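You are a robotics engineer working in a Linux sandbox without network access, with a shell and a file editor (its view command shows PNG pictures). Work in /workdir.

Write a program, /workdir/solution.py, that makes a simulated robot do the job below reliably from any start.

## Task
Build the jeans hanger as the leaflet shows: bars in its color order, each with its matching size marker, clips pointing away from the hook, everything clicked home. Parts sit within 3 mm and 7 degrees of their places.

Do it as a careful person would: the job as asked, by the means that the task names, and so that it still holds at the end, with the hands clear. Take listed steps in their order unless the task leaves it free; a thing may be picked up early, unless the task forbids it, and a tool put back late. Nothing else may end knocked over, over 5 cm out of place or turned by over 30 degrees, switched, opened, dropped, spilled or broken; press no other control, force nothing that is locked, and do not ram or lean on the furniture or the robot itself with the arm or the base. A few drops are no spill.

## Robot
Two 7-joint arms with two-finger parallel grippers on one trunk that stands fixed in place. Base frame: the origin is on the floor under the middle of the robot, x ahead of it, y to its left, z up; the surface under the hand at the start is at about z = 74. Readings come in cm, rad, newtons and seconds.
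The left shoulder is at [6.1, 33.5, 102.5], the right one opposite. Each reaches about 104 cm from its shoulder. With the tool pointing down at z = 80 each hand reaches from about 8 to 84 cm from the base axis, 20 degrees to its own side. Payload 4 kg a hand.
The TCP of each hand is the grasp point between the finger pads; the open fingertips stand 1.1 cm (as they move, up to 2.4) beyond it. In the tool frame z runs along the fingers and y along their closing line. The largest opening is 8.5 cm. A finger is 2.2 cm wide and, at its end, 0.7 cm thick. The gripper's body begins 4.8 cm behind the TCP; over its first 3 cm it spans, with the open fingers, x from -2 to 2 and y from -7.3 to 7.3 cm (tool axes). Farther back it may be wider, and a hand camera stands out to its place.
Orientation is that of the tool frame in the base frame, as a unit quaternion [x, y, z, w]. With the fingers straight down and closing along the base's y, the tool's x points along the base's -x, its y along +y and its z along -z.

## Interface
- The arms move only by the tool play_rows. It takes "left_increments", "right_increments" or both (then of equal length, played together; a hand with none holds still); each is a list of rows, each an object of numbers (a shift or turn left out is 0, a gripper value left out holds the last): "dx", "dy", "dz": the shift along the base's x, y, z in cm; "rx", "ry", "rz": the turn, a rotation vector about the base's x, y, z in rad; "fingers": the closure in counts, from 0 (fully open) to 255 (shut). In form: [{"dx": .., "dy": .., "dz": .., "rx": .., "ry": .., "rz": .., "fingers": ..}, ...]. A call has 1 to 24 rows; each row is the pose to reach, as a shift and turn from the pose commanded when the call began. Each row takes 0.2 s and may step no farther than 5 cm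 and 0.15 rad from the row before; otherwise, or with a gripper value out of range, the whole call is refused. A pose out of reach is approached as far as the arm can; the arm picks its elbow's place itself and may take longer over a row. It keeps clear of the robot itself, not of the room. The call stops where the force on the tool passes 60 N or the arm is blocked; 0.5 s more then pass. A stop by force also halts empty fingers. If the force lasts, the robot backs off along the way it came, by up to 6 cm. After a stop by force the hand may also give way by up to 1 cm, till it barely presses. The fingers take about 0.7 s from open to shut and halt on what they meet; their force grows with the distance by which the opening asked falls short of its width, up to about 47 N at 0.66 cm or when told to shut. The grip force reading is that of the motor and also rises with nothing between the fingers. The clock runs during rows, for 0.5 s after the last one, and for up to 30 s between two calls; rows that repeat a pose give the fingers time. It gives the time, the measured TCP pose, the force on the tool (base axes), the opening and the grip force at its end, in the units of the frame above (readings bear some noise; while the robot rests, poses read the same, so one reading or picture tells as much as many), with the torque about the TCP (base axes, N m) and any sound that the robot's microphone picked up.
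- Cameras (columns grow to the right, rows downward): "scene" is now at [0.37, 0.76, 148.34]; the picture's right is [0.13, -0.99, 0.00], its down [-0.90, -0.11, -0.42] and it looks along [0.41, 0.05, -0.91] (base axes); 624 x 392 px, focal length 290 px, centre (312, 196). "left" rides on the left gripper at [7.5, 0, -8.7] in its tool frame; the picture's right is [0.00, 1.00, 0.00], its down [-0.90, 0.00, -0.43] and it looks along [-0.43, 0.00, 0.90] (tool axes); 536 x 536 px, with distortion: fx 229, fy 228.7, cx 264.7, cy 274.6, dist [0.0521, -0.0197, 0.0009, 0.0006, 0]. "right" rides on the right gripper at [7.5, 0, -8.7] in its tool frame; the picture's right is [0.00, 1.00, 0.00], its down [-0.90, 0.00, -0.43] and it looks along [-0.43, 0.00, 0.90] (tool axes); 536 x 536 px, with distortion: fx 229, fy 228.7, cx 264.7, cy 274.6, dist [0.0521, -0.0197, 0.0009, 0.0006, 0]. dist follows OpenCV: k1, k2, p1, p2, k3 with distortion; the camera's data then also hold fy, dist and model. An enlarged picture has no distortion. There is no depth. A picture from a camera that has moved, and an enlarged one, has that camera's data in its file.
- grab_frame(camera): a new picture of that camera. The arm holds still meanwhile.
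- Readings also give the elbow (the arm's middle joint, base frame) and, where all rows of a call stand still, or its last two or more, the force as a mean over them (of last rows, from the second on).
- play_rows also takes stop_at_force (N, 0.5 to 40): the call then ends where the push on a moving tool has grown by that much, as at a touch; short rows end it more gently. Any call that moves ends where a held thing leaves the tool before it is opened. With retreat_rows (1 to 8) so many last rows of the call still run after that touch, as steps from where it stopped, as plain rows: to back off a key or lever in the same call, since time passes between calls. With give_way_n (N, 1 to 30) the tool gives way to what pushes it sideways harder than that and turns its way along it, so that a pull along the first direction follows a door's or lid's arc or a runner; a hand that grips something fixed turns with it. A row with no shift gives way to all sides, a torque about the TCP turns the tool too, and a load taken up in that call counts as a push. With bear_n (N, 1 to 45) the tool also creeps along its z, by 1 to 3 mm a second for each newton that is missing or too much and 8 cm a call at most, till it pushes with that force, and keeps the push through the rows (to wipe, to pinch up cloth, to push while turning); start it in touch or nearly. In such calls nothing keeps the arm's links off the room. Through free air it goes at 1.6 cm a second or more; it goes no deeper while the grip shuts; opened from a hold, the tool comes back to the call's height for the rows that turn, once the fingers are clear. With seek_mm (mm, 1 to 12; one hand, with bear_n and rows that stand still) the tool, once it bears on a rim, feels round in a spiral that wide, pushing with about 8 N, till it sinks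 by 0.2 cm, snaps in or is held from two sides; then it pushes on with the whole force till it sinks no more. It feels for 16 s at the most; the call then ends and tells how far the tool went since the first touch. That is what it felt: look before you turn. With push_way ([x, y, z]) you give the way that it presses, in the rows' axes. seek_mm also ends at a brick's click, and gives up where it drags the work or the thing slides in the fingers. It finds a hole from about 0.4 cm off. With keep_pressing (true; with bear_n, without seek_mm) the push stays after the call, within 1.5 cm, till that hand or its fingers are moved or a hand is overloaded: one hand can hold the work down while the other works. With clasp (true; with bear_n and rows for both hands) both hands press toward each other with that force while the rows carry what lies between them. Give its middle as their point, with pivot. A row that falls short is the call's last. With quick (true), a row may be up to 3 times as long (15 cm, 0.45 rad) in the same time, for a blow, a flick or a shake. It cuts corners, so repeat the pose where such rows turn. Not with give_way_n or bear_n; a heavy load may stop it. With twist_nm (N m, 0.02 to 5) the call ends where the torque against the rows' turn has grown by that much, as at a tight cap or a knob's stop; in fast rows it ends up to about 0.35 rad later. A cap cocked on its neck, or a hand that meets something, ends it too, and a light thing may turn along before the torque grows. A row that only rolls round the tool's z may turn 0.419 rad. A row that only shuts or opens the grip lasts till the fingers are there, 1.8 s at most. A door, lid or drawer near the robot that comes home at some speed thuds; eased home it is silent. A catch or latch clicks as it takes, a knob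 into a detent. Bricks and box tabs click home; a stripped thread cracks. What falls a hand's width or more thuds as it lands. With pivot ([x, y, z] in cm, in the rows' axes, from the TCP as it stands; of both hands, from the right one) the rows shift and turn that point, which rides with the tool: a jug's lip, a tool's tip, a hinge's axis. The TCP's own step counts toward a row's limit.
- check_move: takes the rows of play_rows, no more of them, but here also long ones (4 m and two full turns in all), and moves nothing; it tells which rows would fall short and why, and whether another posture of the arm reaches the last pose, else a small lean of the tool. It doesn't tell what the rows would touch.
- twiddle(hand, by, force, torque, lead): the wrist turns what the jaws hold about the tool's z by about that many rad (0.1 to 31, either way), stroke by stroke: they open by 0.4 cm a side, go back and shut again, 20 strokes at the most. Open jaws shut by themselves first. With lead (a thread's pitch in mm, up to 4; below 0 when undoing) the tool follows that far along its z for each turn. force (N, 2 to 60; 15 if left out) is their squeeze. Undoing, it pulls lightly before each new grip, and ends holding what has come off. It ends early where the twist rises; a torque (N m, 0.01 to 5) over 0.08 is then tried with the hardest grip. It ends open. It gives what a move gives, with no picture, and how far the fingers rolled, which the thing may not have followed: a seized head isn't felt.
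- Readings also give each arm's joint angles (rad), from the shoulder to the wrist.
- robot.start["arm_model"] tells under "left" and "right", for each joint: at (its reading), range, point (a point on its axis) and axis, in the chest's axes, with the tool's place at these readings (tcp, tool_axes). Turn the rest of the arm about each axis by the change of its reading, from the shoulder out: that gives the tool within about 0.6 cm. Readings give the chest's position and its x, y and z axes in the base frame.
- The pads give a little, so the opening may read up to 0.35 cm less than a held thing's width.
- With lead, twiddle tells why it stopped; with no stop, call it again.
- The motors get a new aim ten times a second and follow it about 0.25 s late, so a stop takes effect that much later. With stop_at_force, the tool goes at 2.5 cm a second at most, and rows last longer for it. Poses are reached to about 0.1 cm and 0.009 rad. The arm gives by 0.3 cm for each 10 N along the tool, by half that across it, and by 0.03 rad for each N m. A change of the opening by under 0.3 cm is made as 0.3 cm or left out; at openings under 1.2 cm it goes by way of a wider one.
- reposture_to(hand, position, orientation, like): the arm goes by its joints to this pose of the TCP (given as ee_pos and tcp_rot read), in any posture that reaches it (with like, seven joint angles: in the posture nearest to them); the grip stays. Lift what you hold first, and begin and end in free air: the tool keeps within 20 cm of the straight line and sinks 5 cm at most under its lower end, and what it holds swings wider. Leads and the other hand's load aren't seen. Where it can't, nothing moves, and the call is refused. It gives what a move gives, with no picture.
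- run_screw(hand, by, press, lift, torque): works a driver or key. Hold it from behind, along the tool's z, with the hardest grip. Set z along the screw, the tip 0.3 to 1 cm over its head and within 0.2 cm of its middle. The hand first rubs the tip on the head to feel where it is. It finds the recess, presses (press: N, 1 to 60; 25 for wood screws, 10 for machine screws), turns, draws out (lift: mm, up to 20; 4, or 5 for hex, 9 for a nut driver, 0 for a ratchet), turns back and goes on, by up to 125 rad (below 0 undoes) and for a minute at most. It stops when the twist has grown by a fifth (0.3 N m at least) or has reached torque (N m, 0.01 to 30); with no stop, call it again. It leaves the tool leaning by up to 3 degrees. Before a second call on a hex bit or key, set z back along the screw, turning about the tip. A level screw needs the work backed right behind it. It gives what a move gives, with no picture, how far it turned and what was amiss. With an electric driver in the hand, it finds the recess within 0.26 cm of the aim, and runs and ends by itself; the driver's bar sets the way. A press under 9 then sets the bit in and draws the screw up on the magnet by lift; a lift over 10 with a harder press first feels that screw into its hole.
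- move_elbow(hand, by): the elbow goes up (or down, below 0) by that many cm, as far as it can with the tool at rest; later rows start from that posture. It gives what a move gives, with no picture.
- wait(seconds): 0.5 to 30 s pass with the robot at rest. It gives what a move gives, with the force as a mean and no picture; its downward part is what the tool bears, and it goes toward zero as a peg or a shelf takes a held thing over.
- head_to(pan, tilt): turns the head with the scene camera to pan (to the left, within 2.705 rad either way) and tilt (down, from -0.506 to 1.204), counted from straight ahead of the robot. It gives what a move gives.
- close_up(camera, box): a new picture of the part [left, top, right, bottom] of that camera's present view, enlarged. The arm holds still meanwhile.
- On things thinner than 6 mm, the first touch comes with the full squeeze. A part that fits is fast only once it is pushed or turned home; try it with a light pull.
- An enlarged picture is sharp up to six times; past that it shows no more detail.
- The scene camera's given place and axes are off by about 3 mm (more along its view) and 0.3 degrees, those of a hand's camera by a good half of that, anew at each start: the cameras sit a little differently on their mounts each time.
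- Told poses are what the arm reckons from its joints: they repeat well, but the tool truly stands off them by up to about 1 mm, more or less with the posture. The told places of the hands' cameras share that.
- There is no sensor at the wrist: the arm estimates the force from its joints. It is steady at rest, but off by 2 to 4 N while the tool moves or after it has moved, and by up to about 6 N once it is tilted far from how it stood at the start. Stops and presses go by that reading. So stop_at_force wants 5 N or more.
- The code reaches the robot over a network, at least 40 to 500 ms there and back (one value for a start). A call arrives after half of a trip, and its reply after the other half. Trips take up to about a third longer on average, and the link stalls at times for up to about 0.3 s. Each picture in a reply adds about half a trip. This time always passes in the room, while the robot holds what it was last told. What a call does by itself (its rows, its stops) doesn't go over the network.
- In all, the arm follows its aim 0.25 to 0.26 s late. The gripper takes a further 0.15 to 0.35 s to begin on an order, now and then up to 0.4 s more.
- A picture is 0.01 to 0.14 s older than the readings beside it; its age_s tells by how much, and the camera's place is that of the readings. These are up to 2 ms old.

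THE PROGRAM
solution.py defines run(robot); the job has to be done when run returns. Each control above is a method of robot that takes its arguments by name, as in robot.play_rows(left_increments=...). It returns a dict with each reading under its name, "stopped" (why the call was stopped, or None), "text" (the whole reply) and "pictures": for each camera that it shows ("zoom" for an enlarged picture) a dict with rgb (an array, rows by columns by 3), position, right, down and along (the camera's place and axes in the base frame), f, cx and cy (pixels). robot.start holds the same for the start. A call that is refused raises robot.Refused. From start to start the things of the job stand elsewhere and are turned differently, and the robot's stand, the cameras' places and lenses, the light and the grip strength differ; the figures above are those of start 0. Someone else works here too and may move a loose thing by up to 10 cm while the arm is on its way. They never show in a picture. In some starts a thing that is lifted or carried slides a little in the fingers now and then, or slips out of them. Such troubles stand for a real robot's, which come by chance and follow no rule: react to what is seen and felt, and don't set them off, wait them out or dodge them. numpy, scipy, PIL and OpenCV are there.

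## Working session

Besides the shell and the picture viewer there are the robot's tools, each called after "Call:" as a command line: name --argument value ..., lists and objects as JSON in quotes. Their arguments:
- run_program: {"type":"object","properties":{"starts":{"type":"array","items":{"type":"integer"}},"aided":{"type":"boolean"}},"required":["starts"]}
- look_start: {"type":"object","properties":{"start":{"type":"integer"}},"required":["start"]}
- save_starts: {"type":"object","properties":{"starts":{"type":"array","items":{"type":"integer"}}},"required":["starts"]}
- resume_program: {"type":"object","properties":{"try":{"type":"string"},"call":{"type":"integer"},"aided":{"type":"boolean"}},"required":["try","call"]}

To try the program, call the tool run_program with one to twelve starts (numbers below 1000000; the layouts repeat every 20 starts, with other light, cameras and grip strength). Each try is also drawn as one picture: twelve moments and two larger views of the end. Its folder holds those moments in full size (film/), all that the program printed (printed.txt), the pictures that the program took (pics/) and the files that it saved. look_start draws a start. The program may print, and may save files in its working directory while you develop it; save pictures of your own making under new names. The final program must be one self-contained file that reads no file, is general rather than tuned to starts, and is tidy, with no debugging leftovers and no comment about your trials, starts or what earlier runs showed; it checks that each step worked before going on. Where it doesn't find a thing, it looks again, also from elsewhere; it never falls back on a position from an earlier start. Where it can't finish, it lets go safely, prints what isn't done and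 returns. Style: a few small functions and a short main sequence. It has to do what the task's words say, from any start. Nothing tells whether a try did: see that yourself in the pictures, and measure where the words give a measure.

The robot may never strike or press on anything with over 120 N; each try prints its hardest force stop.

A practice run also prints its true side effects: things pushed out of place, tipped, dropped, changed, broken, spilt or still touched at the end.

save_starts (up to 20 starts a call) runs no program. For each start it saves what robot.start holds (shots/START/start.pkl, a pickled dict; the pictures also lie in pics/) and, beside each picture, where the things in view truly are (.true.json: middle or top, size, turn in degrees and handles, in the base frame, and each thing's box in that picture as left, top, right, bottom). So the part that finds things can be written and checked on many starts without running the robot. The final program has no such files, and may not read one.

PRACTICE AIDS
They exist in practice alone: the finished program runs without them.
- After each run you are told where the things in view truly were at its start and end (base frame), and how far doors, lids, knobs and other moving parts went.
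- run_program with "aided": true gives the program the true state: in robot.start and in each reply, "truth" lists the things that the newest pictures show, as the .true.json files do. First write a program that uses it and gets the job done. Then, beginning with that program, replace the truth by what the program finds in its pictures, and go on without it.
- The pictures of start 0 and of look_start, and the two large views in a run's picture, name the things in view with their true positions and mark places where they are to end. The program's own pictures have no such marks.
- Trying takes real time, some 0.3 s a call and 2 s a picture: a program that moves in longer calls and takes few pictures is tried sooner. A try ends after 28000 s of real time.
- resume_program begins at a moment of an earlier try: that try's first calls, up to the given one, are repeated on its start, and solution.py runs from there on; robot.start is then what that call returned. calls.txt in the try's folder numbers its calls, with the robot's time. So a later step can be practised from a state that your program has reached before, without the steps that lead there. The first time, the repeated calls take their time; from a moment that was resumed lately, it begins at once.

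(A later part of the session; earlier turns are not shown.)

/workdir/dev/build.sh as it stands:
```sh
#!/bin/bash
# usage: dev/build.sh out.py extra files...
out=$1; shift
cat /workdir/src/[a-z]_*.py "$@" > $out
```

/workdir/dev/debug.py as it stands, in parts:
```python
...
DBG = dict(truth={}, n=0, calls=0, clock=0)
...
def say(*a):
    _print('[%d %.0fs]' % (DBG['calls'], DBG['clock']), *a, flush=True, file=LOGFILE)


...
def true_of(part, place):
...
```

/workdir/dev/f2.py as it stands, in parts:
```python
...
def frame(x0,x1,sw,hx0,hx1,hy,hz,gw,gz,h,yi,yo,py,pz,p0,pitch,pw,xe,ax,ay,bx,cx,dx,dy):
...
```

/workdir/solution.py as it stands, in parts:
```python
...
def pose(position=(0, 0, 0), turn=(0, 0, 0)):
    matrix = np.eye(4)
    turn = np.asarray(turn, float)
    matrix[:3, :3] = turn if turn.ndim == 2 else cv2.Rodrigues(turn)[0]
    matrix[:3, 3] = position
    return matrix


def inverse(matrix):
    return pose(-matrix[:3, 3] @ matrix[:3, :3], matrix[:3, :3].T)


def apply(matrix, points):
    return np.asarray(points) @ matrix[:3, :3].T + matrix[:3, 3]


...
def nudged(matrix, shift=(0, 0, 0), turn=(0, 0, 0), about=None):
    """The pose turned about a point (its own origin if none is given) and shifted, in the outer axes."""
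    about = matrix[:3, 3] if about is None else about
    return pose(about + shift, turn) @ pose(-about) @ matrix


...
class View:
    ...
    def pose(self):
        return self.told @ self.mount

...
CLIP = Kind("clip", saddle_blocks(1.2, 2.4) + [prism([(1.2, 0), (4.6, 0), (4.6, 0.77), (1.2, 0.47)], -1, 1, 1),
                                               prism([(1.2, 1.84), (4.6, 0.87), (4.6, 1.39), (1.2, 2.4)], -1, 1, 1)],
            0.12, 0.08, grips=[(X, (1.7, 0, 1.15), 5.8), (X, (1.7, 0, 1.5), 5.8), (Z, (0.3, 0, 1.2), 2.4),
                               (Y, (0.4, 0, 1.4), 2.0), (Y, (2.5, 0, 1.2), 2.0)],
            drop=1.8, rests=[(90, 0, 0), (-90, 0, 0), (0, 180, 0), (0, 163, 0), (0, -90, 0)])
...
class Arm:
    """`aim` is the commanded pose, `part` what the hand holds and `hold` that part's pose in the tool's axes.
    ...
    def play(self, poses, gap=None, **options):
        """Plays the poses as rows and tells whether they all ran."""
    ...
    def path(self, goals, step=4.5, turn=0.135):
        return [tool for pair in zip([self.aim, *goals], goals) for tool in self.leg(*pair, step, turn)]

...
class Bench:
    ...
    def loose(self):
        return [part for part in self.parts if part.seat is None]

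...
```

```bash
cd /workdir && cat > dev/chaos.py <<'EOF'


# ================================================================ practice only: let go of parts on purpose to practise recovery
CHAOS = dict(rng=None, armed=False, count=collections.Counter(), rate=dict(clip=0.3, marker=0.45, bar=0.15, hook=0.3))
_take, _move = take, Arm.move


def take(bench, part, grasp):
    if CHAOS['rng'] is None:
        CHAOS['rng'] = np.random.default_rng(int(bench.robot.start['pictures']['scene']['rgb'].sum()))
    CHAOS['armed'] = False
    _take(bench, part, grasp)
    CHAOS['armed'] = CHAOS['rng'].random() < CHAOS['rate'][part.kind.name] and CHAOS['count'][part] < 2


def _chaos_move(self, *goals, gap=None, step=4.5, **options):
    if CHAOS['armed'] and self.part and len(goals) > 1:
        CHAOS['armed'] = False
        CHAOS['count'][self.part] += 1
        poses = self.path(goals, step)
        cut = CHAOS['rng'].integers(1, len(poses) + 1)
        self.play(poses[:cut])
        say('DROP', self.part.name, self.pose[:3, 3], 'in frame', apply(inverse(DBG['bench'].frame.place), self.pose[:3, 3]))
        self.play([self.aim], min(self.gap + 0.7, 8.5))
        self.play([nudged(self.aim, 2 * Z)])
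        self.play([self.aim], 0)
        return False
    return _move(self, *goals, gap=gap, step=step, **options)


Arm.move = _chaos_move
_find_parts = find_parts


def find_parts(bench):
    _find_parts(bench)
    for part in bench.loose():
        if CHAOS['count'][part] or part.kind is CLIP:
            if part.place is None:
                say('FOUND NOT', part.name)
            elif CHAOS['count'][part] or np.all(np.abs(apply(inverse(bench.frame.place), part.middle)[:2]) < (20, 17)):
                say('found', part.name, apply(inverse(bench.frame.place), part.middle), true_of(part, part.place))
EOF
sed -i 's/    for _ in range(12):\n        try:/X/' src/i_build.py && export OMP_NUM_THREADS=1 && (python3 dev/t_plan.py 0 1 2 3 4 5 6 7 8 9 > /tmp/a.txt & python3 dev/t_plan.py 10 11 12 13 14 15 16 17 18 19 > /tmp/b.txt; wait; cat /tmp/a.txt /tmp/b.txt | cut -c1-330); dev/build.sh solution.py dev/debug.py dev/chaos.py
```

```text
0 4s Lh Lb Lb Lb Lb Rc Rc Rc [rc -0>1 -24/58] Rc [rc 0>1 -24/58] Rc [rc -0>1 -24/58 c4.4] Rc [rc 0>1 -24/58 c5.1] Rc [rc -0>0 0/0] [rc 0>1 -24/58 c3.2] Rc Rm [rm 0>1 -24/58 c2.5] Rm Rm(3.3) [rm 1>1 -24/-24] Rm
1 4s Lh Lb Lb Lb Lb Rc Rc [rc -0>1 -24/58] Rc [rc -0>1 -24/58] Rc [rc 0>1 -24/58] Rc [rc -0>1 -24/58] Rc [rc -0>1 -12/58 c4.2] Rc [rc 0>0 -12/-12] [rc 0>1 -12/58 c2.7] Rc Lm Rm Rm Rm
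2 3s Lh Lb Lb Lb Lb Rc Rc Rc [rc 0>1 -24/58] Rc [rc -0>1 -24/58] Rc [rc -0>1 -24/58 c3.8] Rc [rc -0>0 20/20 c2.3] [rc 0>1 -12/58] Rc [rc 0>0 0/0 c2.6] [rc 0>1 -24/58] Rc Rm Rm Lm Lm(2.6)
3 8s Rh(2.4) Lb Lb Lb Lb Lc [rc 0>1 -24/58] Rc [rc 0>1 -24/58] Rc [rc -0>1 -24/58] Rc [rc 0>1 -24/48 c2.8] Rc [rc 0>1 48/-24 c2.7] Rc [lc 0>1 -12/58 c4.5] Lc [rc 0>1 48/-24 c7.0] Rc Lm Rm Rm Rm(2.5)
4 3s Rh Lb Lb Lb Lb Rc Rc Rc [lc -0>1 -12/58 c3.4] Rc [rc 0>1 48/-24] Rc [rc -0>1 -24/58 c3.3] Rc [rc 0>1 -24/58] Rc [lc -0>1 48/-24 c5.5] Rc Lm(3.1) Rm(5.2) Lm(3.0) Lm(3.1)
5 6s Lh Lb Lb Lb Lb Rc Rc [rc 0>1 -12/58] Rc [rc 0>1 -24/58] Rc [rc -0>1 -24/58] Rc [lc 0>1 48/-24 c5.5] Rc [rc -0>1 -24/58 c3.7] Rc [rc 0>0 0/0] [rc 0>1 -24/58] Rc Lm(3.7) Lm(2.6) Rm [rm -0>1 -24/58 c4.9] Rm
6 3s Lh Lb Lb Lb Lb Rc Rc Rc [rm 1>1 0/0] Rc Rc [rc -0>1 -24/58 c5.2] Rc [rc -0>0 0/0] [rc 0>1 48/-24 c3.4] Rc [rc -0>0 -12/-24 c2.3] [rc 0>1 -24/58 c3.2] Rc Rm Rm Rm Rm
7 6s Lh Lb Lb Lb Lb Rc(2.5) [rc 1>1 0/0] Rc [rc -0>1 -24/58] Rc [rc -0>1 -12/58] Rc [rc 0>1 -12/58 c3.5] Rc [rc -0>1 48/-24 c6.3] Rc [rc 0>0 0/0] [rc 0>1 -24/58] Rc [rc -0>-0 -12/-12] [rc -0>1 -24/58] Rc Lm [rm 1>1 0/0] Rm Rm Rm
8 3s Lh Lb Lb Lb Lb Lc Rc Rc [rm 1>1 0/0] Rc Lc [lc 0>1 -24/58 c2.9] Lc [rc 0>-0 20/20] [rc -0>1 -12/58] Rc [rc 0>-0 20/20] [rc -0>1 -12/58] Rc Lm Rm [lm 0>1 -12/58 c3.5] Lm Rm
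9 6s Lh Lb Lb Lb Lb Rc Rc Rc [rc -0>1 -24/58] Rc [rc 0>1 -12/58] Rc [rc 0>1 -12/58 c3.9] Rc [rc 0>0 0/0] [rc 0>1 -12/58] Rc [rc -0>0 -12/-12] [rc 0>1 -24/58 c3.2] Rc Rm Rm Rm Rm(2.3)
10 5s Lh Lb Lb Lb Lb Rc Rc Rc [rm 1>1 0/0] [rc -0>1 -24/58] Rc [rc -0>1 -24/58] Lc [lc 0>1 -24/58 c3.4] Rc [rc 0>0 20/20] [rc 0>1 -12/58] Rc [rc -0>-0 19/20 c3.2] [rc -0>1 -12/58] Rc Lm Rm Rm Rm
11 6s Lh Lb Lb Lb Lb Rc [rc -0>1 -24/58] Rc [rc 0>1 -24/58] Rc [lc -0>1 -12/58] Rc [rc -0>1 -24/58 c3.3] Lc [rc -0>1 -24/58 c4.8] Rc [rc -0>0 20/20] [rc 0>1 -12/58] Rc [rc 0>-0 -12/-12 c4.4] [rc -0>1 48/-24 c3.4] Rc Rm Rm Rm Lm(2.5)
12 7s Lh Lb Lb Lb Lb Rc [rc -0>1 -24/58] Rc [rc -0>1 -24/58] Rc [lc -0>1 -12/58 c2.4] Rc [rc 0>1 -12/58 c2.8] Rc [rc 0>1 -24/58 c4.4] Rc [rc -0>1 -24/58 c4.5] Rc [rc 0>-0 0/0] [rc -0>1 -24/58] Rc Rm Lm(2.6) Rm Rm
13 5s Rh Lb Lb Lb Lb Rc Rc [rc 0>1 -24/58] Rc [rc -0>1 -24/58 c3.7] Rc [lc -0>1 -12/58 c2.7] Rc [lc -0>1 -12/58 c3.4] Rc [lc -0>1 48/-24 c4.9] Rc [rc -0>-0 0/0] [rc -0>1 -24/58] Rc Lm(4.6) [rm 1>1 45/58] Rm Lm(3.1) [rm 1>1 -24/-24] Rm
14 35s Rh Lb Lb(3.1) Lb Lb [rc 0>1 -24/58] Lc [rc 0>1 -24/58] Rc [rc 0>1 -24/58] Rc [rc 0>1 -12/58] Rc [rc 0>1 -24/58 c2.8] Rc [rc 0>1 -24/58 c3.1] Rc [rc -0>1 -12/58 c2.5] Rc [rc 0>1 -12/58 c3.2] Rc Lm(3.2) Rm [lm 0>1 43/-24 c7.2] Rm Rm(2.5)
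15 3s Lh Lb Lb Lb Lb Rc Rc Rc Rc [rc -0>1 -24/58] Rc [rc 0>1 -24/58] Rc [rc 0>1 -24/48 c2.6] Rc [rc 0>0 20/20] [rc 0>1 -24/58] Rc Rm [rm 0>1 -24/58 c3.3] Rm Rm Rm
16 5s Lh Lb Lb Lb Lb Rc Rc [rc 0>1 -12/58] Rc [rc 0>1 -12/58] Rc [rc 0>1 -24/58] Lc [lc 0>1 -24/58] Lc [rc 0>-0 0/0] [rc -0>1 48/-24 c2.6] Rc [rc -0>-0 -12/-12] [rc -0>1 -24/58] Rc Rm Rm Rm Rm
17 4s Lh Lb Lb Lb Lb Rc Rc Rc [rm 1>1 0/0] Rc [rc 0>1 -24/58] Rc [rc 0>1 -24/58 c3.3] Rc [lc -0>1 -24/58 c4.8] Rc [rc -0>-0 0/-12 c2.4] [rc -0>1 -24/58] Rc Lm(2.5) Rm Rm Rm
18 5s Lh Lb Lb Lb Lb Lc Rc Rc [lc -0>1 -24/58] Rc [rc 0>1 -24/58] Lc [rc 0>1 -24/58 c2.4] Rc [rc -0>0 20/20 c2.6] [rc 0>1 -24/58] Rc [rc -1>0 -12/58 c5.3] [rc 0>1 -24/58] Rc Rm Rm Rm Rm
19 3s Rh(2.5) Lb Lb Lb Lb Lc Rc Rc [lc -0>1 -12/58 c4.4] Lc [rc -0>1 -24/58] Rc [rc 0>1 -12/58] Rc [rc -0>1 -24/58] Rc [rc -0>1 -24/58] Rc Rm Lm(2.9) Lm(3.6) Rm(4.9)
```

Call:
run_program --starts '[58,46,43,40,41,45,47,49,51,52,55,57]' --aided true

```text
start 58: the program ran to its end; ended at 628 s after 364 calls; force stops 0; side effects: none; picture: runs/024_start58/film.png
truly, at the start (base frame, cm): hanger frame middle [45.1, 9.4, 75.4], turned -90.0 degrees; hanger hook middle [34.4, 31.1, 75.7], turned -90.0 degrees; pink hanger bar middle [45.1, 44.5, 75.3], turned -90.0 degrees; teal hanger bar middle [45.1, 53.5, 75.3], turned -90.0 degrees; yellow hanger bar middle [45.1, 40.0, 75.3], turned -90.0 degrees; purple hanger bar middle [45.1, 49.0, 75.3], turned -90.0 degrees; hanger clip middle [38.8, -16.4, 75.8], turned -84.0 degrees; hanger clip middle [44.3, -12.1, 75.6], turned -38.0 degrees; hanger clip middle [51.3, -16.4, 75.8], turned -87.0 degrees; hanger clip middle [64.0, -14.7, 75.0], turned 90.0 degrees; hanger clip middle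 [35.1, -30.0, 75.6], turned 104.0 degrees; hanger clip middle [45.0, -25.4, 75.8], turned -87.0 degrees; hanger clip middle [54.6, -31.8, 75.5], turned 91.0 degrees; hanger clip middle [62.5, -30.0, 75.5], turned -170.0 degrees; pink size marker middle [32.0, -22.8, 75.7], turned 148.0 degrees; teal size marker middle [49.1, -32.3, 75.4], turned -21.0 degrees
truly, at the end (base frame, cm): hanger frame middle [45.1, 9.3, 75.4], turned -90.0 degrees; hanger hook middle [44.8, 28.6, 76.2], turned -90.0 degrees; pink hanger bar middle [45.0, 16.5, 76.1], turned -90.0 degrees; teal hanger bar middle [45.1, 9.0, 76.1], turned -90.0 degrees; yellow hanger bar middle [45.1, 18.9, 76.9], turned -90.0 degrees; purple hanger bar middle [45.2, -6.0, 76.1], turned -89.0 degrees; hanger clip middle [38.8, -16.4, 75.8], turned -84.0 degrees; hanger clip middle [44.4, -12.2, 75.6], turned -38.0 degrees; hanger clip middle [51.3, -16.4, 75.8], turned -87.0 degrees; hanger clip middle [64.0, -14.7, 75.0], turned 90.0 degrees; hanger clip middle [35.1, -30.0, 75.6], turned 104.0 degrees; hanger clip middle [45.0, -25.4, 75.8], turned -87.0 degrees; hanger clip middle [54.6, -31.8, 75.5], turned 90.0 degrees; hanger clip middle [62.6, -30.0, 75.5], turned -170.0 degrees; pink size marker middle [32.1, -22.8, 75.7], turned 148.0 degrees; teal size marker middle [49.1, -32.3, 75.4], turned -21.0 degrees
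[188] Looking again: the yellow bar slipped out of the fingers.
[222] Looking again: the purple bar slipped out of the fingers.
[282] Looking again: no yellow bar can be taken.
[300] Looking again: no yellow bar can be taken.
[316] Looking again: no yellow bar can be taken.
[332] Looking again: no yellow bar can be taken.
[348] Looking again: no yellow bar can be taken.
[364] Looking again: no yellow bar can be taken.
[364] Not finished: a bar couldn't be fitted. Not fitted: yellow bar, black clip, black clip, black clip, black clip, black clip, black clip, black clip, black clip, pink marker, teal marker, yellow marker, purple marker.
[364] real 1158 s cpu 180

start 46: the program ran to its end; ended at 559 s after 325 calls; force stops 0; side effects: none; picture: runs/024_start46/film.png
truly, at the start (base frame, cm): hanger frame middle [50.1, 4.4, 75.4], turned -90.0 degrees; hanger hook middle [39.5, 26.1, 75.7], turned -90.0 degrees; pink hanger bar middle [50.1, 39.5, 75.3], turned -90.0 degrees; teal hanger bar middle [50.1, 48.5, 75.3], turned -90.0 degrees; yellow hanger bar middle [50.1, 35.0, 75.3], turned -90.0 degrees; purple hanger bar middle [50.1, 44.0, 75.3], turned -90.0 degrees; hanger clip middle [33.2, -25.8, 75.5], turned -179.0 degrees; hanger clip middle [49.7, -21.4, 75.8], turned -98.0 degrees; hanger clip middle [56.3, -21.4, 75.8], turned -87.0 degrees; hanger clip middle [65.6, -18.9, 75.6], turned -75.0 degrees; hanger clip middle [43.4, -30.4, 75.8], turned -98.0 degrees; hanger clip middle [50.0, -30.4, 75.8], turned -87.0 degrees; hanger clip middle [60.4, -37.1, 75.4], turned 20.0 degrees; hanger clip middle [62.3, -30.4, 75.8], turned -98.0 degrees; pink size marker middle [39.6, -23.4, 75.7], turned -5.0 degrees; teal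 size marker middle [35.5, -42.1, 75.1], turned -84.0 degrees
truly, at the end (base frame, cm): hanger frame middle [50.0, 4.3, 75.4], turned -90.0 degrees; hanger hook middle [49.9, 23.6, 76.2], turned -90.0 degrees; pink hanger bar middle [50.0, 11.4, 76.1], turned -90.0 degrees; teal hanger bar middle [50.0, 3.9, 76.1], turned -90.0 degrees; yellow hanger bar middle [50.1, 15.5, 76.9], turned -90.0 degrees; purple hanger bar middle [50.0, -11.1, 76.1], turned -90.0 degrees; hanger clip middle [33.2, -25.8, 75.5], turned -179.0 degrees; hanger clip middle [49.7, -21.4, 75.8], turned -98.0 degrees; hanger clip middle [56.3, -21.4, 75.8], turned -87.0 degrees; hanger clip middle [65.6, -18.9, 75.6], turned -75.0 degrees; hanger clip middle [43.4, -30.4, 75.8], turned -98.0 degrees; hanger clip middle [50.0, -30.4, 75.8], turned -87.0 degrees; hanger clip middle [60.4, -37.1, 75.4], turned 20.0 degrees; hanger clip middle [62.3, -30.4, 75.8], turned -98.0 degrees; pink size marker middle [39.6, -23.4, 75.7], turned -5.0 degrees; teal size marker middle [35.5, -42.1, 75.1], turned -84.0 degrees
[136] Looking again: the teal bar slipped out of the fingers.
[197] Looking again: the yellow bar slipped out of the fingers.
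[243] Looking again: no yellow bar can be taken.
[261] Looking again: no yellow bar can be taken.
[277] Looking again: no yellow bar can be taken.
[293] Looking again: no yellow bar can be taken.
[309] Looking again: no yellow bar can be taken.
[325] Looking again: no yellow bar can be taken.
[325] Not finished: a bar couldn't be fitted. Not fitted: yellow bar, black clip, black clip, black clip, black clip, black clip, black clip, black clip, black clip, pink marker, teal marker, yellow marker, purple marker.
[325] real 1043 s cpu 179

start 43: the program ran to its end; ended at 2197 s after 1224 calls; force stops 0; side effects: none; picture: runs/024_start43/film.png
truly, at the start (base frame, cm): hanger frame middle [40.2, 9.2, 75.4], turned -91.0 degrees; hanger hook middle [29.9, 31.0, 75.7], turned -91.0 degrees; pink hanger bar middle [40.7, 44.3, 75.3], turned -91.0 degrees; teal hanger bar middle [40.8, 53.3, 75.3], turned -91.0 degrees; yellow hanger bar middle [40.6, 39.8, 75.3], turned -91.0 degrees; purple hanger bar middle [40.7, 48.8, 75.3], turned -91.0 degrees; hanger clip middle [32.2, -15.1, 75.6], turned -19.0 degrees; hanger clip middle [39.5, -16.6, 75.8], turned -99.0 degrees; hanger clip middle [45.5, -12.3, 75.6], turned 173.0 degrees; hanger clip middle [54.0, -19.8, 75.6], turned 166.0 degrees; hanger clip middle [28.3, -25.8, 75.6], turned -158.0 degrees; hanger clip middle [22.1, -26.5, 75.3], turned 93.0 degrees; hanger clip middle [46.3, -32.1, 75.5], turned 33.0 degrees; hanger clip middle [53.4, -28.1, 75.6], turned -63.0 degrees; pink size marker middle [26.1, -15.1, 75.7], turned -178.0 degrees; teal size marker middle [41.5, -24.0, 75.7], turned 151.0 degrees
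truly, at the end (base frame, cm): hanger frame middle [40.1, 8.9, 75.4], turned -91.0 degrees; hanger hook middle [40.4, 28.2, 76.2], turned -91.0 degrees; pink hanger bar middle [40.3, 16.1, 76.1], turned -91.0 degrees; teal hanger bar middle [40.1, 8.6, 76.1], turned -91.0 degrees; yellow hanger bar middle [39.9, 1.1, 76.1], turned -91.0 degrees; purple hanger bar middle [39.8, -6.4, 76.1], turned -91.0 degrees; hanger clip middle [48.7, 14.2, 76.2], turned -92.0 degrees; hanger clip middle [31.7, 14.6, 76.2], turned -91.0 degrees; hanger clip middle [48.6, 6.7, 76.2], turned -91.0 degrees; hanger clip middle [48.2, -8.3, 76.2], turned -91.0 degrees; hanger clip middle [31.4, -0.5, 76.2], turned -92.0 degrees; hanger clip middle [31.6, 7.0, 76.2], turned -91.0 degrees; hanger clip middle [48.4, -0.8, 76.2], turned -91.0 degrees; hanger clip middle [31.2, -8.0, 76.2], turned -91.0 degrees; pink size marker middle [40.3, 16.1, 76.1], turned -92.0 degrees; teal size marker middle [34.6, 3.5, 75.7], turned -131.0 degrees
[287] Looking again: the right arm was stopped on its way.
[322] Looking again: the fingers met something beside the black clip.
[363] Looking again: the black clip slipped out of the fingers.
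[405] Looking again: the black clip slipped out of the fingers.
[535] Looking again: the black clip slipped out of the fingers.
[580] Looking again: the black clip slipped out of the fingers.
[626] Looking again: the black clip slipped out of the fingers.
[714] Looking again: the black clip slipped out of the fingers.
[759] Looking again: the black clip slipped out of the fingers.
[816] Looking again: the black clip slipped out of the fingers.
[885] Looking again: the black clip slipped out of the fingers.
[1067] Looking again: the black clip slipped out of the fingers.
[1145] Looking again: the teal marker slipped out of the fingers.
[1202] Looking again: no teal marker can be taken.
[1208] Looking again: no teal marker can be taken.
[1212] Looking again: no teal marker can be taken.
[1216] Looking again: no teal marker can be taken.
[1220] Looking again: no teal marker can be taken.
[1224] Looking again: no teal marker can be taken.
[1224] Not finished: a marker couldn't be fitted. Not fitted: teal marker.
[1224] real 2889 s cpu 457

start 40: the program ran to its end; ended at 727 s after 444 calls; force stops 0; side effects: none; picture: runs/024_start40/film.png
truly, at the start (base frame, cm): hanger frame middle [45.1, 4.4, 75.4], turned -90.0 degrees; hanger hook middle [34.5, 26.1, 75.7], turned -90.0 degrees; pink hanger bar middle [45.1, 39.5, 75.3], turned -90.0 degrees; teal hanger bar middle [45.1, 48.5, 75.3], turned -90.0 degrees; yellow hanger bar middle [45.1, 35.0, 75.3], turned -90.0 degrees; purple hanger bar middle [45.1, 44.0, 75.3], turned -90.0 degrees; hanger clip middle [38.8, -21.4, 75.8], turned -84.0 degrees; hanger clip middle [44.7, -21.4, 75.8], turned -98.0 degrees; hanger clip middle [53.0, -18.0, 75.6], turned -13.0 degrees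; hanger clip middle [63.7, -24.9, 75.3], turned 38.0 degrees; hanger clip middle [38.4, -30.4, 75.8], turned -98.0 degrees; hanger clip middle [47.6, -29.7, 75.6], turned 92.0 degrees; hanger clip middle [51.1, -37.6, 75.0], turned 153.0 degrees; hanger clip middle [59.9, -31.7, 75.6], turned 3.0 degrees; pink size marker middle [30.2, -17.4, 75.7], turned -37.0 degrees; teal size marker middle [34.4, -37.6, 75.0], turned -18.0 degrees
truly, at the end (base frame, cm): hanger frame middle [45.2, 4.5, 75.4], turned -91.0 degrees; hanger hook middle [45.3, 23.8, 76.2], turned -91.0 degrees; pink hanger bar middle [45.2, 11.6, 76.1], turned -91.0 degrees; teal hanger bar middle [45.2, 4.1, 76.1], turned -91.0 degrees; yellow hanger bar middle [45.1, -3.4, 76.1], turned -91.0 degrees; purple hanger bar middle [45.0, -10.9, 76.1], turned -91.0 degrees; hanger clip middle [36.6, -23.4, 75.8], turned -88.0 degrees; hanger clip middle [42.2, 7.1, 76.7], turned 105.0 degrees; hanger clip middle [53.1, -18.0, 75.6], turned -13.0 degrees; hanger clip middle [63.8, -24.9, 75.3], turned 39.0 degrees; hanger clip middle [39.2, -14.0, 76.4], turned 96.0 degrees; hanger clip middle [50.3, -31.0, 75.6], turned 39.0 degrees; hanger clip middle [51.1, -37.6, 75.0], turned 153.0 degrees; hanger clip middle [59.9, -31.7, 75.6], turned 3.0 degrees; pink size marker middle [30.3, -17.4, 75.7], turned -37.0 degrees; teal size marker middle [34.4, -37.6, 75.0], turned -18.0 degrees
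[237] Looking again: the black clip slipped out of the fingers.
[269] Looking again: the black clip slipped out of the fingers.
[308] Looking again: the black clip slipped out of the fingers.
[345] Looking again: the black clip slipped out of the fingers.
[383] Looking again: the black clip slipped out of the fingers.
[442] Looking again: the black clip slipped out of the fingers.
[442] Not finished: a clip couldn't be fitted. Not fitted: black clip, black clip, black clip, black clip, black clip, black clip, black clip, black clip, pink marker, teal marker, yellow marker, purple marker.
[444] real 1344 s cpu 208

start 41: the program ran to its end; ended at 2031 s after 1190 calls; force stops 0; side effects: none; picture: runs/024_start41/film.png
truly, at the start (base frame, cm): hanger frame middle [50.5, 4.8, 75.4], turned -90.0 degrees; hanger hook middle [40.1, 26.6, 75.7], turned -90.0 degrees; pink hanger bar middle [50.8, 39.9, 75.3], turned -90.0 degrees; teal hanger bar middle [50.9, 48.9, 75.3], turned -90.0 degrees; yellow hanger bar middle [50.8, 35.4, 75.3], turned -90.0 degrees; purple hanger bar middle [50.9, 44.4, 75.3], turned -90.0 degrees; hanger clip middle [42.8, -19.9, 75.6], turned 102.0 degrees; hanger clip middle [49.9, -21.0, 75.8], turned -98.0 degrees; hanger clip middle [55.1, -23.0, 75.6], turned 96.0 degrees; hanger clip middle [61.6, -19.8, 75.6], turned 31.0 degrees; hanger clip middle [43.5, -29.9, 75.8], turned -98.0 degrees; hanger clip middle [49.2, -30.5, 75.6], turned 81.0 degrees; hanger clip middle [54.0, -36.9, 75.4], turned -70.0 degrees; hanger clip middle [63.0, -33.0, 75.6], turned 109.0 degrees; pink size marker middle [32.6, -21.6, 75.4], turned 115.0 degrees; teal size marker middle [44.3, -36.4, 75.4], turned -121.0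 degrees
truly, at the end (base frame, cm): hanger frame middle [50.5, 4.5, 75.4], turned -90.0 degrees; hanger hook middle [50.5, 23.9, 76.2], turned -90.0 degrees; pink hanger bar middle [50.5, 11.7, 76.1], turned -90.0 degrees; teal hanger bar middle [50.5, 4.2, 76.1], turned -90.0 degrees; yellow hanger bar middle [50.4, -3.3, 76.1], turned -90.0 degrees; purple hanger bar middle [50.4, -10.8, 76.1], turned -90.0 degrees; hanger clip middle [59.0, 9.9, 76.2], turned -91.0 degrees; hanger clip middle [42.0, 10.1, 76.2], turned -91.0 degrees; hanger clip middle [41.9, -4.9, 76.2], turned -91.0 degrees; hanger clip middle [41.9, -12.4, 76.2], turned -90.0 degrees; hanger clip middle [42.0, 2.6, 76.2], turned -90.0 degrees; hanger clip middle [58.9, -5.1, 76.2], turned -90.0 degrees; hanger clip middle [59.0, 2.4, 76.2], turned -90.0 degrees; hanger clip middle [58.9, -12.6, 76.2], turned -90.0 degrees; pink size marker middle [50.5, 11.7, 76.1], turned 90.0 degrees; teal size marker middle [50.5, 4.2, 76.1], turned 90.0 degrees
[70] Looking again: the black hook slipped out of the fingers.
[141] Looking again: the fingers met something beside the pink bar.
[203] Looking again: the yellow bar slipped out of the fingers.
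[270] Looking again: the fingers missed the yellow bar.
[352] Looking again: the purple bar slipped out of the fingers.
[456] Looking again: the black clip slipped out of the fingers.
[486] Looking again: the black clip slipped out of the fingers.
[534] Looking again: the black clip slipped out of the fingers.
[637] Looking again: the black clip slipped out of the fingers.
[705] Looking again: the black clip slipped out of the fingers.
[773] Looking again: the black clip slipped out of the fingers.
[801] Looking again: the black clip slipped out of the fingers.
[935] Looking again: the black clip slipped out of the fingers.
[1029] Looking again: the teal marker slipped out of the fingers.
[1051] Looking again: the teal marker slipped out of the fingers.
[1121] Looking again: the purple marker slipped out of the fingers.
[1141] Looking again: the purple marker slipped out of the fingers.
solution.py:1274: UserWarning: Gimbal lock detected. Setting third angle to zero since it is not possible to uniquely determine all angles.
  note('look', part, place, trust, view)
[1188] The hanger is built.
[1190] real 2539 s cpu 354

start 45: the program ran to its end; ended at 894 s after 513 calls; force stops 0; side effects: none; picture: runs/024_start45/film.png
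truly, at the start (base frame, cm): hanger frame middle [45.5, 4.5, 75.4], turned -91.0 degrees; hanger hook middle [35.1, 26.3, 75.7], turned -91.0 degrees; pink hanger bar middle [45.8, 39.6, 75.3], turned -91.0 degrees; teal hanger bar middle [45.9, 48.6, 75.3], turned -91.0 degrees; yellow hanger bar middle [45.8, 35.1, 75.3], turned -91.0 degrees; purple hanger bar middle [45.9, 44.1, 75.3], turned -91.0 degrees; hanger clip middle [38.9, -19.5, 75.6], turned 25.0 degrees; hanger clip middle [47.0, -25.4, 75.6], turned -101.0 degrees; hanger clip middle [46.6, -18.7, 75.6], turned 14.0 degrees; hanger clip middle [58.9, -21.8, 75.6], turned 77.0 degrees; hanger clip middle [38.5, -30.2, 75.8], turned -99.0 degrees; hanger clip middle [45.3, -32.7, 75.6], turned -101.0 degrees; hanger clip middle [63.1, -31.8, 75.4], turned -74.0 degrees; hanger clip middle [57.4, -30.4, 75.8], turned -99.0 degrees; pink size marker middle [26.7, -22.5, 75.1], turned -9.0 degrees; teal size marker middle [27.7, -29.5, 75.4], turned 11.0 degrees
truly, at the end (base frame, cm): hanger frame middle [45.3, 4.4, 75.4], turned -90.0 degrees; hanger hook middle [45.4, 23.7, 76.2], turned -91.0 degrees; pink hanger bar middle [45.4, 11.6, 76.1], turned -90.0 degrees; teal hanger bar middle [45.3, 4.1, 76.1], turned -90.0 degrees; yellow hanger bar middle [45.4, 13.6, 77.1], turned -89.0 degrees; purple hanger bar middle [45.2, -10.9, 76.1], turned -90.0 degrees; hanger clip middle [38.9, -19.6, 75.6], turned 25.0 degrees; hanger clip middle [47.0, -25.5, 75.6], turned -101.0 degrees; hanger clip middle [46.7, -18.7, 75.6], turned 14.0 degrees; hanger clip middle [58.9, -21.8, 75.6], turned 77.0 degrees; hanger clip middle [38.5, -30.2, 75.8], turned -99.0 degrees; hanger clip middle [45.3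, -32.7, 75.6], turned -101.0 degrees; hanger clip middle [63.1, -31.8, 75.4], turned -75.0 degrees; hanger clip middle [57.4, -30.4, 75.8], turned -99.0 degrees; pink size marker middle [26.7, -22.5, 75.1], turned -9.0 degrees; teal size marker middle [27.7, -29.5, 75.4], turned 11.0 degrees
[165] Looking again: the yellow bar slipped out of the fingers.
[196] Looking again: the yellow bar isn't where it was.
[273] Looking again: no yellow bar can be taken.
[321] Looking again: no yellow bar can be taken.
[368] Looking again: no yellow bar can be taken.
[416] Looking again: no yellow bar can be taken.
[464] Looking again: no yellow bar can be taken.
[512] Looking again: no yellow bar can be taken.
[512] Not finished: a bar couldn't be fitted. Not fitted: yellow bar, black clip, black clip, black clip, black clip, black clip, black clip, black clip, black clip, pink marker, teal marker, yellow marker, purple marker.
[513] real 1364 s cpu 221

start 47: the program ran to its end; ended at 690 s after 526 calls; force stops 0; side effects: none; picture: runs/024_start47/film.png
truly, at the start (base frame, cm): hanger frame middle [50.1, -0.7, 75.4], turned -90.0 degrees; hanger hook middle [39.5, 21.1, 75.7], turned -90.0 degrees; pink hanger bar middle [50.1, 34.5, 75.3], turned -90.0 degrees; teal hanger bar middle [50.1, 43.5, 75.3], turned -90.0 degrees; yellow hanger bar middle [50.1, 30.0, 75.3], turned -90.0 degrees; purple hanger bar middle [50.1, 39.0, 75.3], turned -90.0 degrees; hanger clip middle [34.6, -26.3, 75.6], turned -137.0 degrees; hanger clip middle [50.8, -24.5, 75.6], turned 71.0 degrees; hanger clip middle [56.3, -26.4, 75.8], turned -87.0 degrees; hanger clip middle [63.6, -29.4, 75.6], turned 88.0 degrees; hanger clip middle [43.4, -35.4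, 75.8], turned -98.0 degrees; hanger clip middle [52.9, -34.5, 75.6], turned -90.0 degrees; hanger clip middle [58.2, -34.1, 75.6], turned -89.0 degrees; hanger clip middle [64.6, -39.1, 75.6], turned -74.0 degrees; pink size marker middle [32.3, -8.1, 75.4], turned 34.0 degrees; teal size marker middle [40.7, -40.9, 75.7], turned -179.0 degrees
truly, at the end (base frame, cm): hanger frame middle [50.1, -0.7, 75.4], turned -90.0 degrees; hanger hook middle [49.9, 18.7, 76.0], turned -90.0 degrees; pink hanger bar middle [50.1, 34.5, 75.3], turned -90.0 degrees; teal hanger bar middle [50.1, 43.5, 75.3], turned -90.0 degrees; yellow hanger bar middle [50.1, 30.0, 75.3], turned -90.0 degrees; purple hanger bar middle [50.1, 39.0, 75.3], turned -90.0 degrees; hanger clip middle [34.6, -26.3, 75.6], turned -137.0 degrees; hanger clip middle [50.8, -24.5, 75.6], turned 71.0 degrees; hanger clip middle [56.3, -26.4, 75.8], turned -87.0 degrees; hanger clip middle [63.6, -29.4, 75.6], turned 88.0 degrees; hanger clip middle [43.4, -35.4, 75.8], turned -98.0 degrees; hanger clip middle [52.9, -34.5, 75.6], turned -90.0 degrees; hanger clip middle [58.2, -34.1, 75.6], turned -89.0 degrees; hanger clip middle [64.6, -39.1, 75.6], turned -74.0 degrees; pink size marker middle [32.3, -8.1, 75.4], turned 34.0 degrees; teal size marker middle [40.7, -40.9, 75.7], turned -179.0 degrees
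[73] Looking again: the black hook slipped out of the fingers.
[163] Looking again: no black hook can be taken.
[254] Looking again: no black hook can be taken.
[345] Looking again: no black hook can be taken.
[434] Looking again: no black hook can be taken.
[525] Looking again: no black hook can be taken.
[525] Not finished: a hook couldn't be fitted. Not fitted: pink bar, teal bar, yellow bar, purple bar, black clip, black clip, black clip, black clip, black clip, black clip, black clip, black clip, pink marker, teal marker, yellow marker, purple marker, black hook.
[526] real 1316 s cpu 265

start 49: the program ran to its end; ended at 657 s after 454 calls; force stops 0; side effects: none; picture: runs/024_start49/film.png
truly, at the start (base frame, cm): hanger frame middle [45.1, -0.6, 75.4], turned -90.0 degrees; hanger hook middle [34.5, 24.1, 75.7], turned -4.0 degrees; pink hanger bar middle [45.1, 34.5, 75.3], turned -90.0 degrees; teal hanger bar middle [45.1, 43.5, 75.3], turned -90.0 degrees; yellow hanger bar middle [45.1, 30.0, 75.3], turned -90.0 degrees; purple hanger bar middle [45.1, 39.0, 75.3], turned -90.0 degrees; hanger clip middle [38.1, -32.8, 75.6], turned -15.0 degrees; hanger clip middle [44.7, -26.4, 75.8], turned -98.0 degrees; hanger clip middle [51.3, -26.4, 75.8], turned -87.0 degrees; hanger clip middle [58.7, -21.8, 75.6], turned 13.0 degrees; hanger clip middle [58.8, -33.1, 75.6], turned 22.0 degrees; hanger clip middle [38.8, -38.2, 75.6], turned 163.0 degrees; hanger clip middle [51.4, -35.4, 75.8], turned -84.0 degrees; hanger clip middle [57.2, -39.7, 75.6], turned 25.0 degrees; pink size marker middle [39.4, -23.8, 75.7], turned -133.0 degrees; teal size marker middle [45.9, -35.3, 75.7], turned -146.0 degrees
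truly, at the end (base frame, cm): hanger frame middle [45.2, -0.6, 75.4], turned -89.0 degrees; hanger hook middle [45.4, 10.5, 76.8], turned 91.0 degrees; pink hanger bar middle [45.1, 34.5, 75.3], turned -90.0 degrees; teal hanger bar middle [45.1, 43.5, 75.3], turned -90.0 degrees; yellow hanger bar middle [45.1, 30.0, 75.3], turned -90.0 degrees; purple hanger bar middle [45.1, 39.0, 75.3], turned -90.0 degrees; hanger clip middle [38.1, -32.8, 75.6], turned -15.0 degrees; hanger clip middle [44.7, -26.3, 75.8], turned -98.0 degrees; hanger clip middle [51.3, -26.3, 75.8], turned -87.0 degrees; hanger clip middle [58.8, -21.8, 75.6], turned 13.0 degrees; hanger clip middle [58.8, -33.1, 75.6], turned 22.0 degrees; hanger clip middle [38.8, -38.1, 75.6], turned 163.0 degrees; hanger clip middle [51.4, -35.3, 75.8], turned -84.0 degrees; hanger clip middle [57.3, -39.7, 75.6], turned 25.0 degrees; pink size marker middle [39.4, -23.8, 75.7], turned -133.0 degrees; teal size marker middle [45.9, -35.3, 75.7], turned -146.0 degrees
[73] Looking again: the black hook slipped out of the fingers.
[109] Looking again: the black hook slipped out of the fingers.
[192] Looking again: the black hook doesn't click.
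[280] Looking again: no black hook can be taken.
[366] Looking again: no black hook can be taken.
[453] Looking again: no black hook can be taken.
[453] Not finished: a hook couldn't be fitted. Not fitted: pink bar, teal bar, yellow bar, purple bar, black clip, black clip, black clip, black clip, black clip, black clip, black clip, black clip, pink marker, teal marker, yellow marker, purple marker, black hook.
[454] real 1269 s cpu 202

start 51: the program ran to its end; ended at 797 s after 443 calls; force stops 0; side effects: none; picture: runs/024_start51/film.png
truly, at the start (base frame, cm): hanger frame middle [50.1, 9.3, 75.4], turned -90.0 degrees; hanger hook middle [56.4, 32.3, 75.7], turned 172.0 degrees; pink hanger bar middle [45.4, 44.9, 75.3], turned -88.0 degrees; teal hanger bar middle [50.1, 53.5, 75.3], turned -90.0 degrees; yellow hanger bar middle [50.1, 40.0, 75.3], turned -90.0 degrees; purple hanger bar middle [50.1, 49.0, 75.3], turned -90.0 degrees; hanger clip middle [39.4, -17.5, 75.6], turned 61.0 degrees; hanger clip middle [49.5, -12.6, 75.6], turned -39.0 degrees; hanger clip middle [56.3, -16.4, 75.8], turned -87.0 degrees; hanger clip middle [75.0, -21.9, 75.0], turned 101.0 degrees; hanger clip middle [40.1, -24.3, 75.6], turned -179.0 degrees; hanger clip middle [49.6, -30.9, 75.6], turned -57.0 degrees; hanger clip middle [60.3, -28.7, 75.6], turned -113.0 degrees; hanger clip middle [67.4, -30.2, 75.5], turned -10.0 degrees; pink size marker middle [32.3, 6.9, 75.4], turned 164.0 degrees; teal size marker middle [47.9, -23.8, 75.7], turned -130.0 degrees
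truly, at the end (base frame, cm): hanger frame middle [50.1, 9.3, 75.4], turned -90.0 degrees; hanger hook middle [50.7, 29.0, 76.5], turned -97.0 degrees; pink hanger bar middle [45.4, 44.9, 75.3], turned -88.0 degrees; teal hanger bar middle [50.1, 53.5, 75.3], turned -90.0 degrees; yellow hanger bar middle [50.1, 40.0, 75.3], turned -90.0 degrees; purple hanger bar middle [50.1, 49.0, 75.3], turned -90.0 degrees; hanger clip middle [39.4, -17.5, 75.6], turned 61.0 degrees; hanger clip middle [49.5, -12.6, 75.6], turned -39.0 degrees; hanger clip middle [56.3, -16.4, 75.8], turned -87.0 degrees; hanger clip middle [75.0, -21.9, 75.0], turned 101.0 degrees; hanger clip middle [40.1, -24.3, 75.6], turned -179.0 degrees; hanger clip middle [49.6, -30.9, 75.6], turned -57.0 degrees; hanger clip middle [60.3, -28.7, 75.6], turned -113.0 degrees; hanger clip middle [67.4, -30.2, 75.5], turned -10.0 degrees; pink size marker middle [32.3, 6.9, 75.4], turned 164.0 degrees; teal size marker middle [47.9, -23.8, 75.7], turned -130.0 degrees
[73] Looking again: the black hook slipped out of the fingers.
[109] Looking again: the black hook slipped out of the fingers.
[194] Looking again: no black hook can be taken.
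[280] Looking again: no black hook can be taken.
[366] Looking again: no black hook can be taken.
[442] Looking again: no black hook can be taken.
[442] Not finished: a hook couldn't be fitted. Not fitted: pink bar, teal bar, yellow bar, purple bar, black clip, black clip, black clip, black clip, black clip, black clip, black clip, black clip, pink marker, teal marker, yellow marker, purple marker, black hook.
[443] real 1246 s cpu 222

start 52: the program ran to its end; ended at 2090 s after 1117 calls; force stops 0; side effects: none; picture: runs/024_start52/film.png
truly, at the start (base frame, cm): hanger frame middle [45.1, 9.4, 75.4], turned -90.0 degrees; hanger hook middle [34.4, 31.1, 75.7], turned -90.0 degrees; pink hanger bar middle [45.1, 44.5, 75.3], turned -90.0 degrees; teal hanger bar middle [45.1, 53.5, 75.3], turned -90.0 degrees; yellow hanger bar middle [45.1, 40.0, 75.3], turned -90.0 degrees; purple hanger bar middle [45.1, 49.0, 75.3], turned -90.0 degrees; hanger clip middle [34.3, -22.5, 75.6], turned -37.0 degrees; hanger clip middle [40.6, -16.8, 75.6], turned -11.0 degrees; hanger clip middle [52.9, -17.5, 75.6], turned 107.0 degrees; hanger clip middle [60.9, -14.5, 75.6], turned -51.0 degrees; hanger clip middle [38.5, -30.5, 75.6], turned -154.0 degrees; hanger clip middle [45.0, -25.4, 75.8], turned -87.0 degrees; hanger clip middle [52.0, -27.9, 75.6], turned 77.0 degrees; hanger clip middle [59.3, -25.9, 75.6], turned 179.0 degrees; pink size marker middle [34.8, -16.0, 75.7], turned -110.0 degrees; teal size marker middle [27.3, -23.5, 75.4], turned 5.0 degrees
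truly, at the end (base frame, cm): hanger frame middle [44.5, 8.5, 75.4], turned -90.0 degrees; hanger hook middle [44.4, 27.8, 76.2], turned -90.0 degrees; pink hanger bar middle [44.5, 15.6, 76.1], turned -90.0 degrees; teal hanger bar middle [44.5, 8.1, 76.1], turned -90.0 degrees; yellow hanger bar middle [44.4, 0.6, 76.1], turned -90.0 degrees; purple hanger bar middle [44.4, -6.9, 76.1], turned -90.0 degrees; hanger clip middle [53.0, 13.9, 76.2], turned -90.0 degrees; hanger clip middle [35.9, -1.0, 76.2], turned -90.0 degrees; hanger clip middle [36.0, 6.5, 76.2], turned -90.0 degrees; hanger clip middle [52.9, -1.1, 76.2], turned -90.0 degrees; hanger clip middle [52.9, -8.6, 76.2], turned -90.0 degrees; hanger clip middle [36.0, 14.0, 76.2], turned -90.0 degrees; hanger clip middle [35.9, -8.5, 76.2], turned -90.0 degrees; hanger clip middle [52.9, 6.4, 76.2], turned -91.0 degrees; pink size marker middle [44.5, 15.6, 76.1], turned -90.0 degrees; teal size marker middle [44.5, 8.1, 76.1], turned 90.0 degrees
[102] Looking again: the fingers met something beside the pink bar.
[305] Looking again: the black clip slipped out of the fingers.
[336] Looking again: the black clip slipped out of the fingers.
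[411] Looking again: the black clip slipped out of the fingers.
[454] Looking again: the black clip slipped out of the fingers.
[540] Looking again: the black clip slipped out of the fingers.
[602] Looking again: the black clip slipped out of the fingers.
[676] Looking again: the black clip slipped out of the fingers.
[703] Looking again: the black clip slipped out of the fingers.
[730] Looking again: the black clip slipped out of the fingers.
[904] Looking again: the pink marker slipped out of the fingers.
[928] Looking again: the pink marker slipped out of the fingers.
[1058] Looking again: the purple marker slipped out of the fingers.
solution.py:1274: UserWarning: Gimbal lock detected. Setting third angle to zero since it is not possible to uniquely determine all angles.
  note('look', part, place, trust, view)
[1115] The hanger is built.
[1117] real 2513 s cpu 313

start 55: the program ran to its end; ended at 1677 s after 1050 calls; force stops 0; side effects: none; picture: runs/024_start55/film.png
truly, at the start (base frame, cm): hanger frame middle [50.1, -0.6, 75.4], turned -90.0 degrees; hanger hook middle [39.5, 21.1, 75.7], turned -90.0 degrees; pink hanger bar middle [54.5, 33.9, 75.3], turned -92.0 degrees; teal hanger bar middle [50.1, 43.5, 75.3], turned -90.0 degrees; yellow hanger bar middle [50.1, 30.0, 75.3], turned -90.0 degrees; purple hanger bar middle [50.1, 39.0, 75.3], turned -90.0 degrees; hanger clip middle [43.8, -26.4, 75.8], turned -84.0 degrees; hanger clip middle [49.7, -26.4, 75.8], turned -98.0 degrees; hanger clip middle [56.3, -26.4, 75.8], turned -87.0 degrees; hanger clip middle [74.8, -26.9, 75.0], turned -171.0 degrees; hanger clip middle [60.6, -41.5, 75.5], turned 179.0 degrees; hanger clip middle [50.0, -35.4, 75.8],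 turned -87.0 degrees; hanger clip middle [45.8, -38.9, 75.6], turned 82.0 degrees; hanger clip middle [62.8, -34.2, 75.6], turned 149.0 degrees; pink size marker middle [37.1, -28.8, 75.7], turned -90.0 degrees; teal size marker middle [54.1, -42.7, 75.0], turned 0.0 degrees
truly, at the end (base frame, cm): hanger frame middle [49.8, -0.9, 75.4], turned -90.0 degrees; hanger hook middle [49.8, 18.5, 76.2], turned -90.0 degrees; pink hanger bar middle [49.8, 6.3, 76.1], turned -90.0 degrees; teal hanger bar middle [49.8, -1.2, 76.1], turned -90.0 degrees; yellow hanger bar middle [49.7, -8.7, 76.1], turned -90.0 degrees; purple hanger bar middle [49.7, -16.2, 76.1], turned -90.0 degrees; hanger clip middle [41.2, -10.4, 76.2], turned -91.0 degrees; hanger clip middle [41.3, -2.9, 76.2], turned -90.0 degrees; hanger clip middle [58.3, 4.5, 76.2], turned -90.0 degrees; hanger clip middle [58.2, -10.5, 76.2], turned -91.0 degrees; hanger clip middle [58.2, -18.0, 76.2], turned -90.0 degrees; hanger clip middle [41.3, 4.6, 76.2], turned -90.0 degrees; hanger clip middle [41.2, -17.9, 76.2], turned -90.0 degrees; hanger clip middle [58.3, -3.0, 76.2], turned -90.0 degrees; pink size marker middle [49.8, 6.3, 76.1], turned -91.0 degrees; teal size marker middle [49.8, -1.2, 76.1], turned 90.0 degrees
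[113] Looking again: the pink bar slipped out of the fingers.
[258] Looking again: the black clip slipped out of the fingers.
[304] Looking again: the black clip slipped out of the fingers.
[421] Looking again: the black clip slipped out of the fingers.
[449] Looking again: the black clip slipped out of the fingers.
solution.py:1274: UserWarning: Gimbal lock detected. Setting third angle to zero since it is not possible to uniquely determine all angles.
  note('look', part, place, trust, view)
[573] Looking again: the black clip slipped out of the fingers.
[599] Looking again: the black clip slipped out of the fingers.
[670] Looking again: the black clip slipped out of the fingers.
[750] Looking again: the black clip slipped out of the fingers.
[824] Looking again: the pink marker slipped out of the fingers.
[873] Looking again: the teal marker slipped out of the fingers.
[909] Looking again: the teal marker slipped out of the fingers.
[957] Looking again: the yellow marker slipped out of the fingers.
[1048] The hanger is built.
[1050] real 2114 s cpu 258

start 57: the program ran to its end; ended at 590 s after 349 calls; force stops 0; side effects: none; picture: runs/024_start57/film.png
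truly, at the start (base frame, cm): hanger frame middle [50.1, -0.6, 75.4], turned -90.0 degrees; hanger hook middle [39.5, 21.1, 75.7], turned -90.0 degrees; pink hanger bar middle [48.3, 34.7, 75.3], turned 92.0 degrees; teal hanger bar middle [50.1, 43.5, 75.3], turned -90.0 degrees; yellow hanger bar middle [50.1, 30.0, 75.3], turned -90.0 degrees; purple hanger bar middle [50.1, 39.0, 75.3], turned -90.0 degrees; hanger clip middle [32.4, -14.1, 75.3], turned -82.0 degrees; hanger clip middle [50.9, -26.3, 75.6], turned 75.0 degrees; hanger clip middle [56.3, -26.4, 75.8], turned -87.0 degrees; hanger clip middle [62.6, -24.4, 75.6], turned -54.0 degrees; hanger clip middle [43.4, -35.4, 75.8], turned -98.0 degrees; hanger clip middle [50.0, -35.4, 75.8], turned -87.0 degrees; hanger clip middle [56.4, -35.4, 75.8], turned -84.0 degrees; hanger clip middle [61.7, -42.1, 75.4], turned -54.0 degrees; pink size marker middle [32.2, -30.3, 75.4], turned 168.0 degrees; teal size marker middle [37.6, -41.5, 75.6], turned 47.0 degrees
truly, at the end (base frame, cm): hanger frame middle [50.3, -1.0, 75.4], turned -90.0 degrees; hanger hook middle [50.2, 18.3, 76.2], turned -90.0 degrees; pink hanger bar middle [49.5, 10.9, 76.9], turned -91.0 degrees; teal hanger bar middle [50.3, -1.4, 76.1], turned -90.0 degrees; yellow hanger bar middle [50.3, -8.9, 76.1], turned -90.0 degrees; purple hanger bar middle [50.3, -16.4, 76.1], turned -90.0 degrees; hanger clip middle [32.4, -14.1, 75.3], turned -83.0 degrees; hanger clip middle [50.9, -26.3, 75.6], turned 75.0 degrees; hanger clip middle [56.4, -26.4, 75.8], turned -87.0 degrees; hanger clip middle [62.7, -24.5, 75.6], turned -54.0 degrees; hanger clip middle [43.4, -35.4, 75.8], turned -98.0 degrees; hanger clip middle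 [50.1, -35.4, 75.8], turned -87.0 degrees; hanger clip middle [56.5, -35.4, 75.8], turned -84.0 degrees; hanger clip middle [61.7, -42.1, 75.4], turned -54.0 degrees; pink size marker middle [32.2, -30.3, 75.4], turned 167.0 degrees; teal size marker middle [37.3, -41.5, 75.4], turned 50.0 degrees
[118] Looking again: the pink bar slipped out of the fingers.
[242] Looking again: no pink bar can be taken.
[265] Looking again: no pink bar can be taken.
[286] Looking again: no pink bar can be taken.
[307] Looking again: no pink bar can be taken.
[328] Looking again: no pink bar can be taken.
[349] Looking again: no pink bar can be taken.
[349] Not finished: a bar couldn't be fitted. Not fitted: pink bar, black clip, black clip, black clip, black clip, black clip, black clip, black clip, black clip, pink marker, teal marker, yellow marker, purple marker.
[349] real 1241 s cpu 213
```

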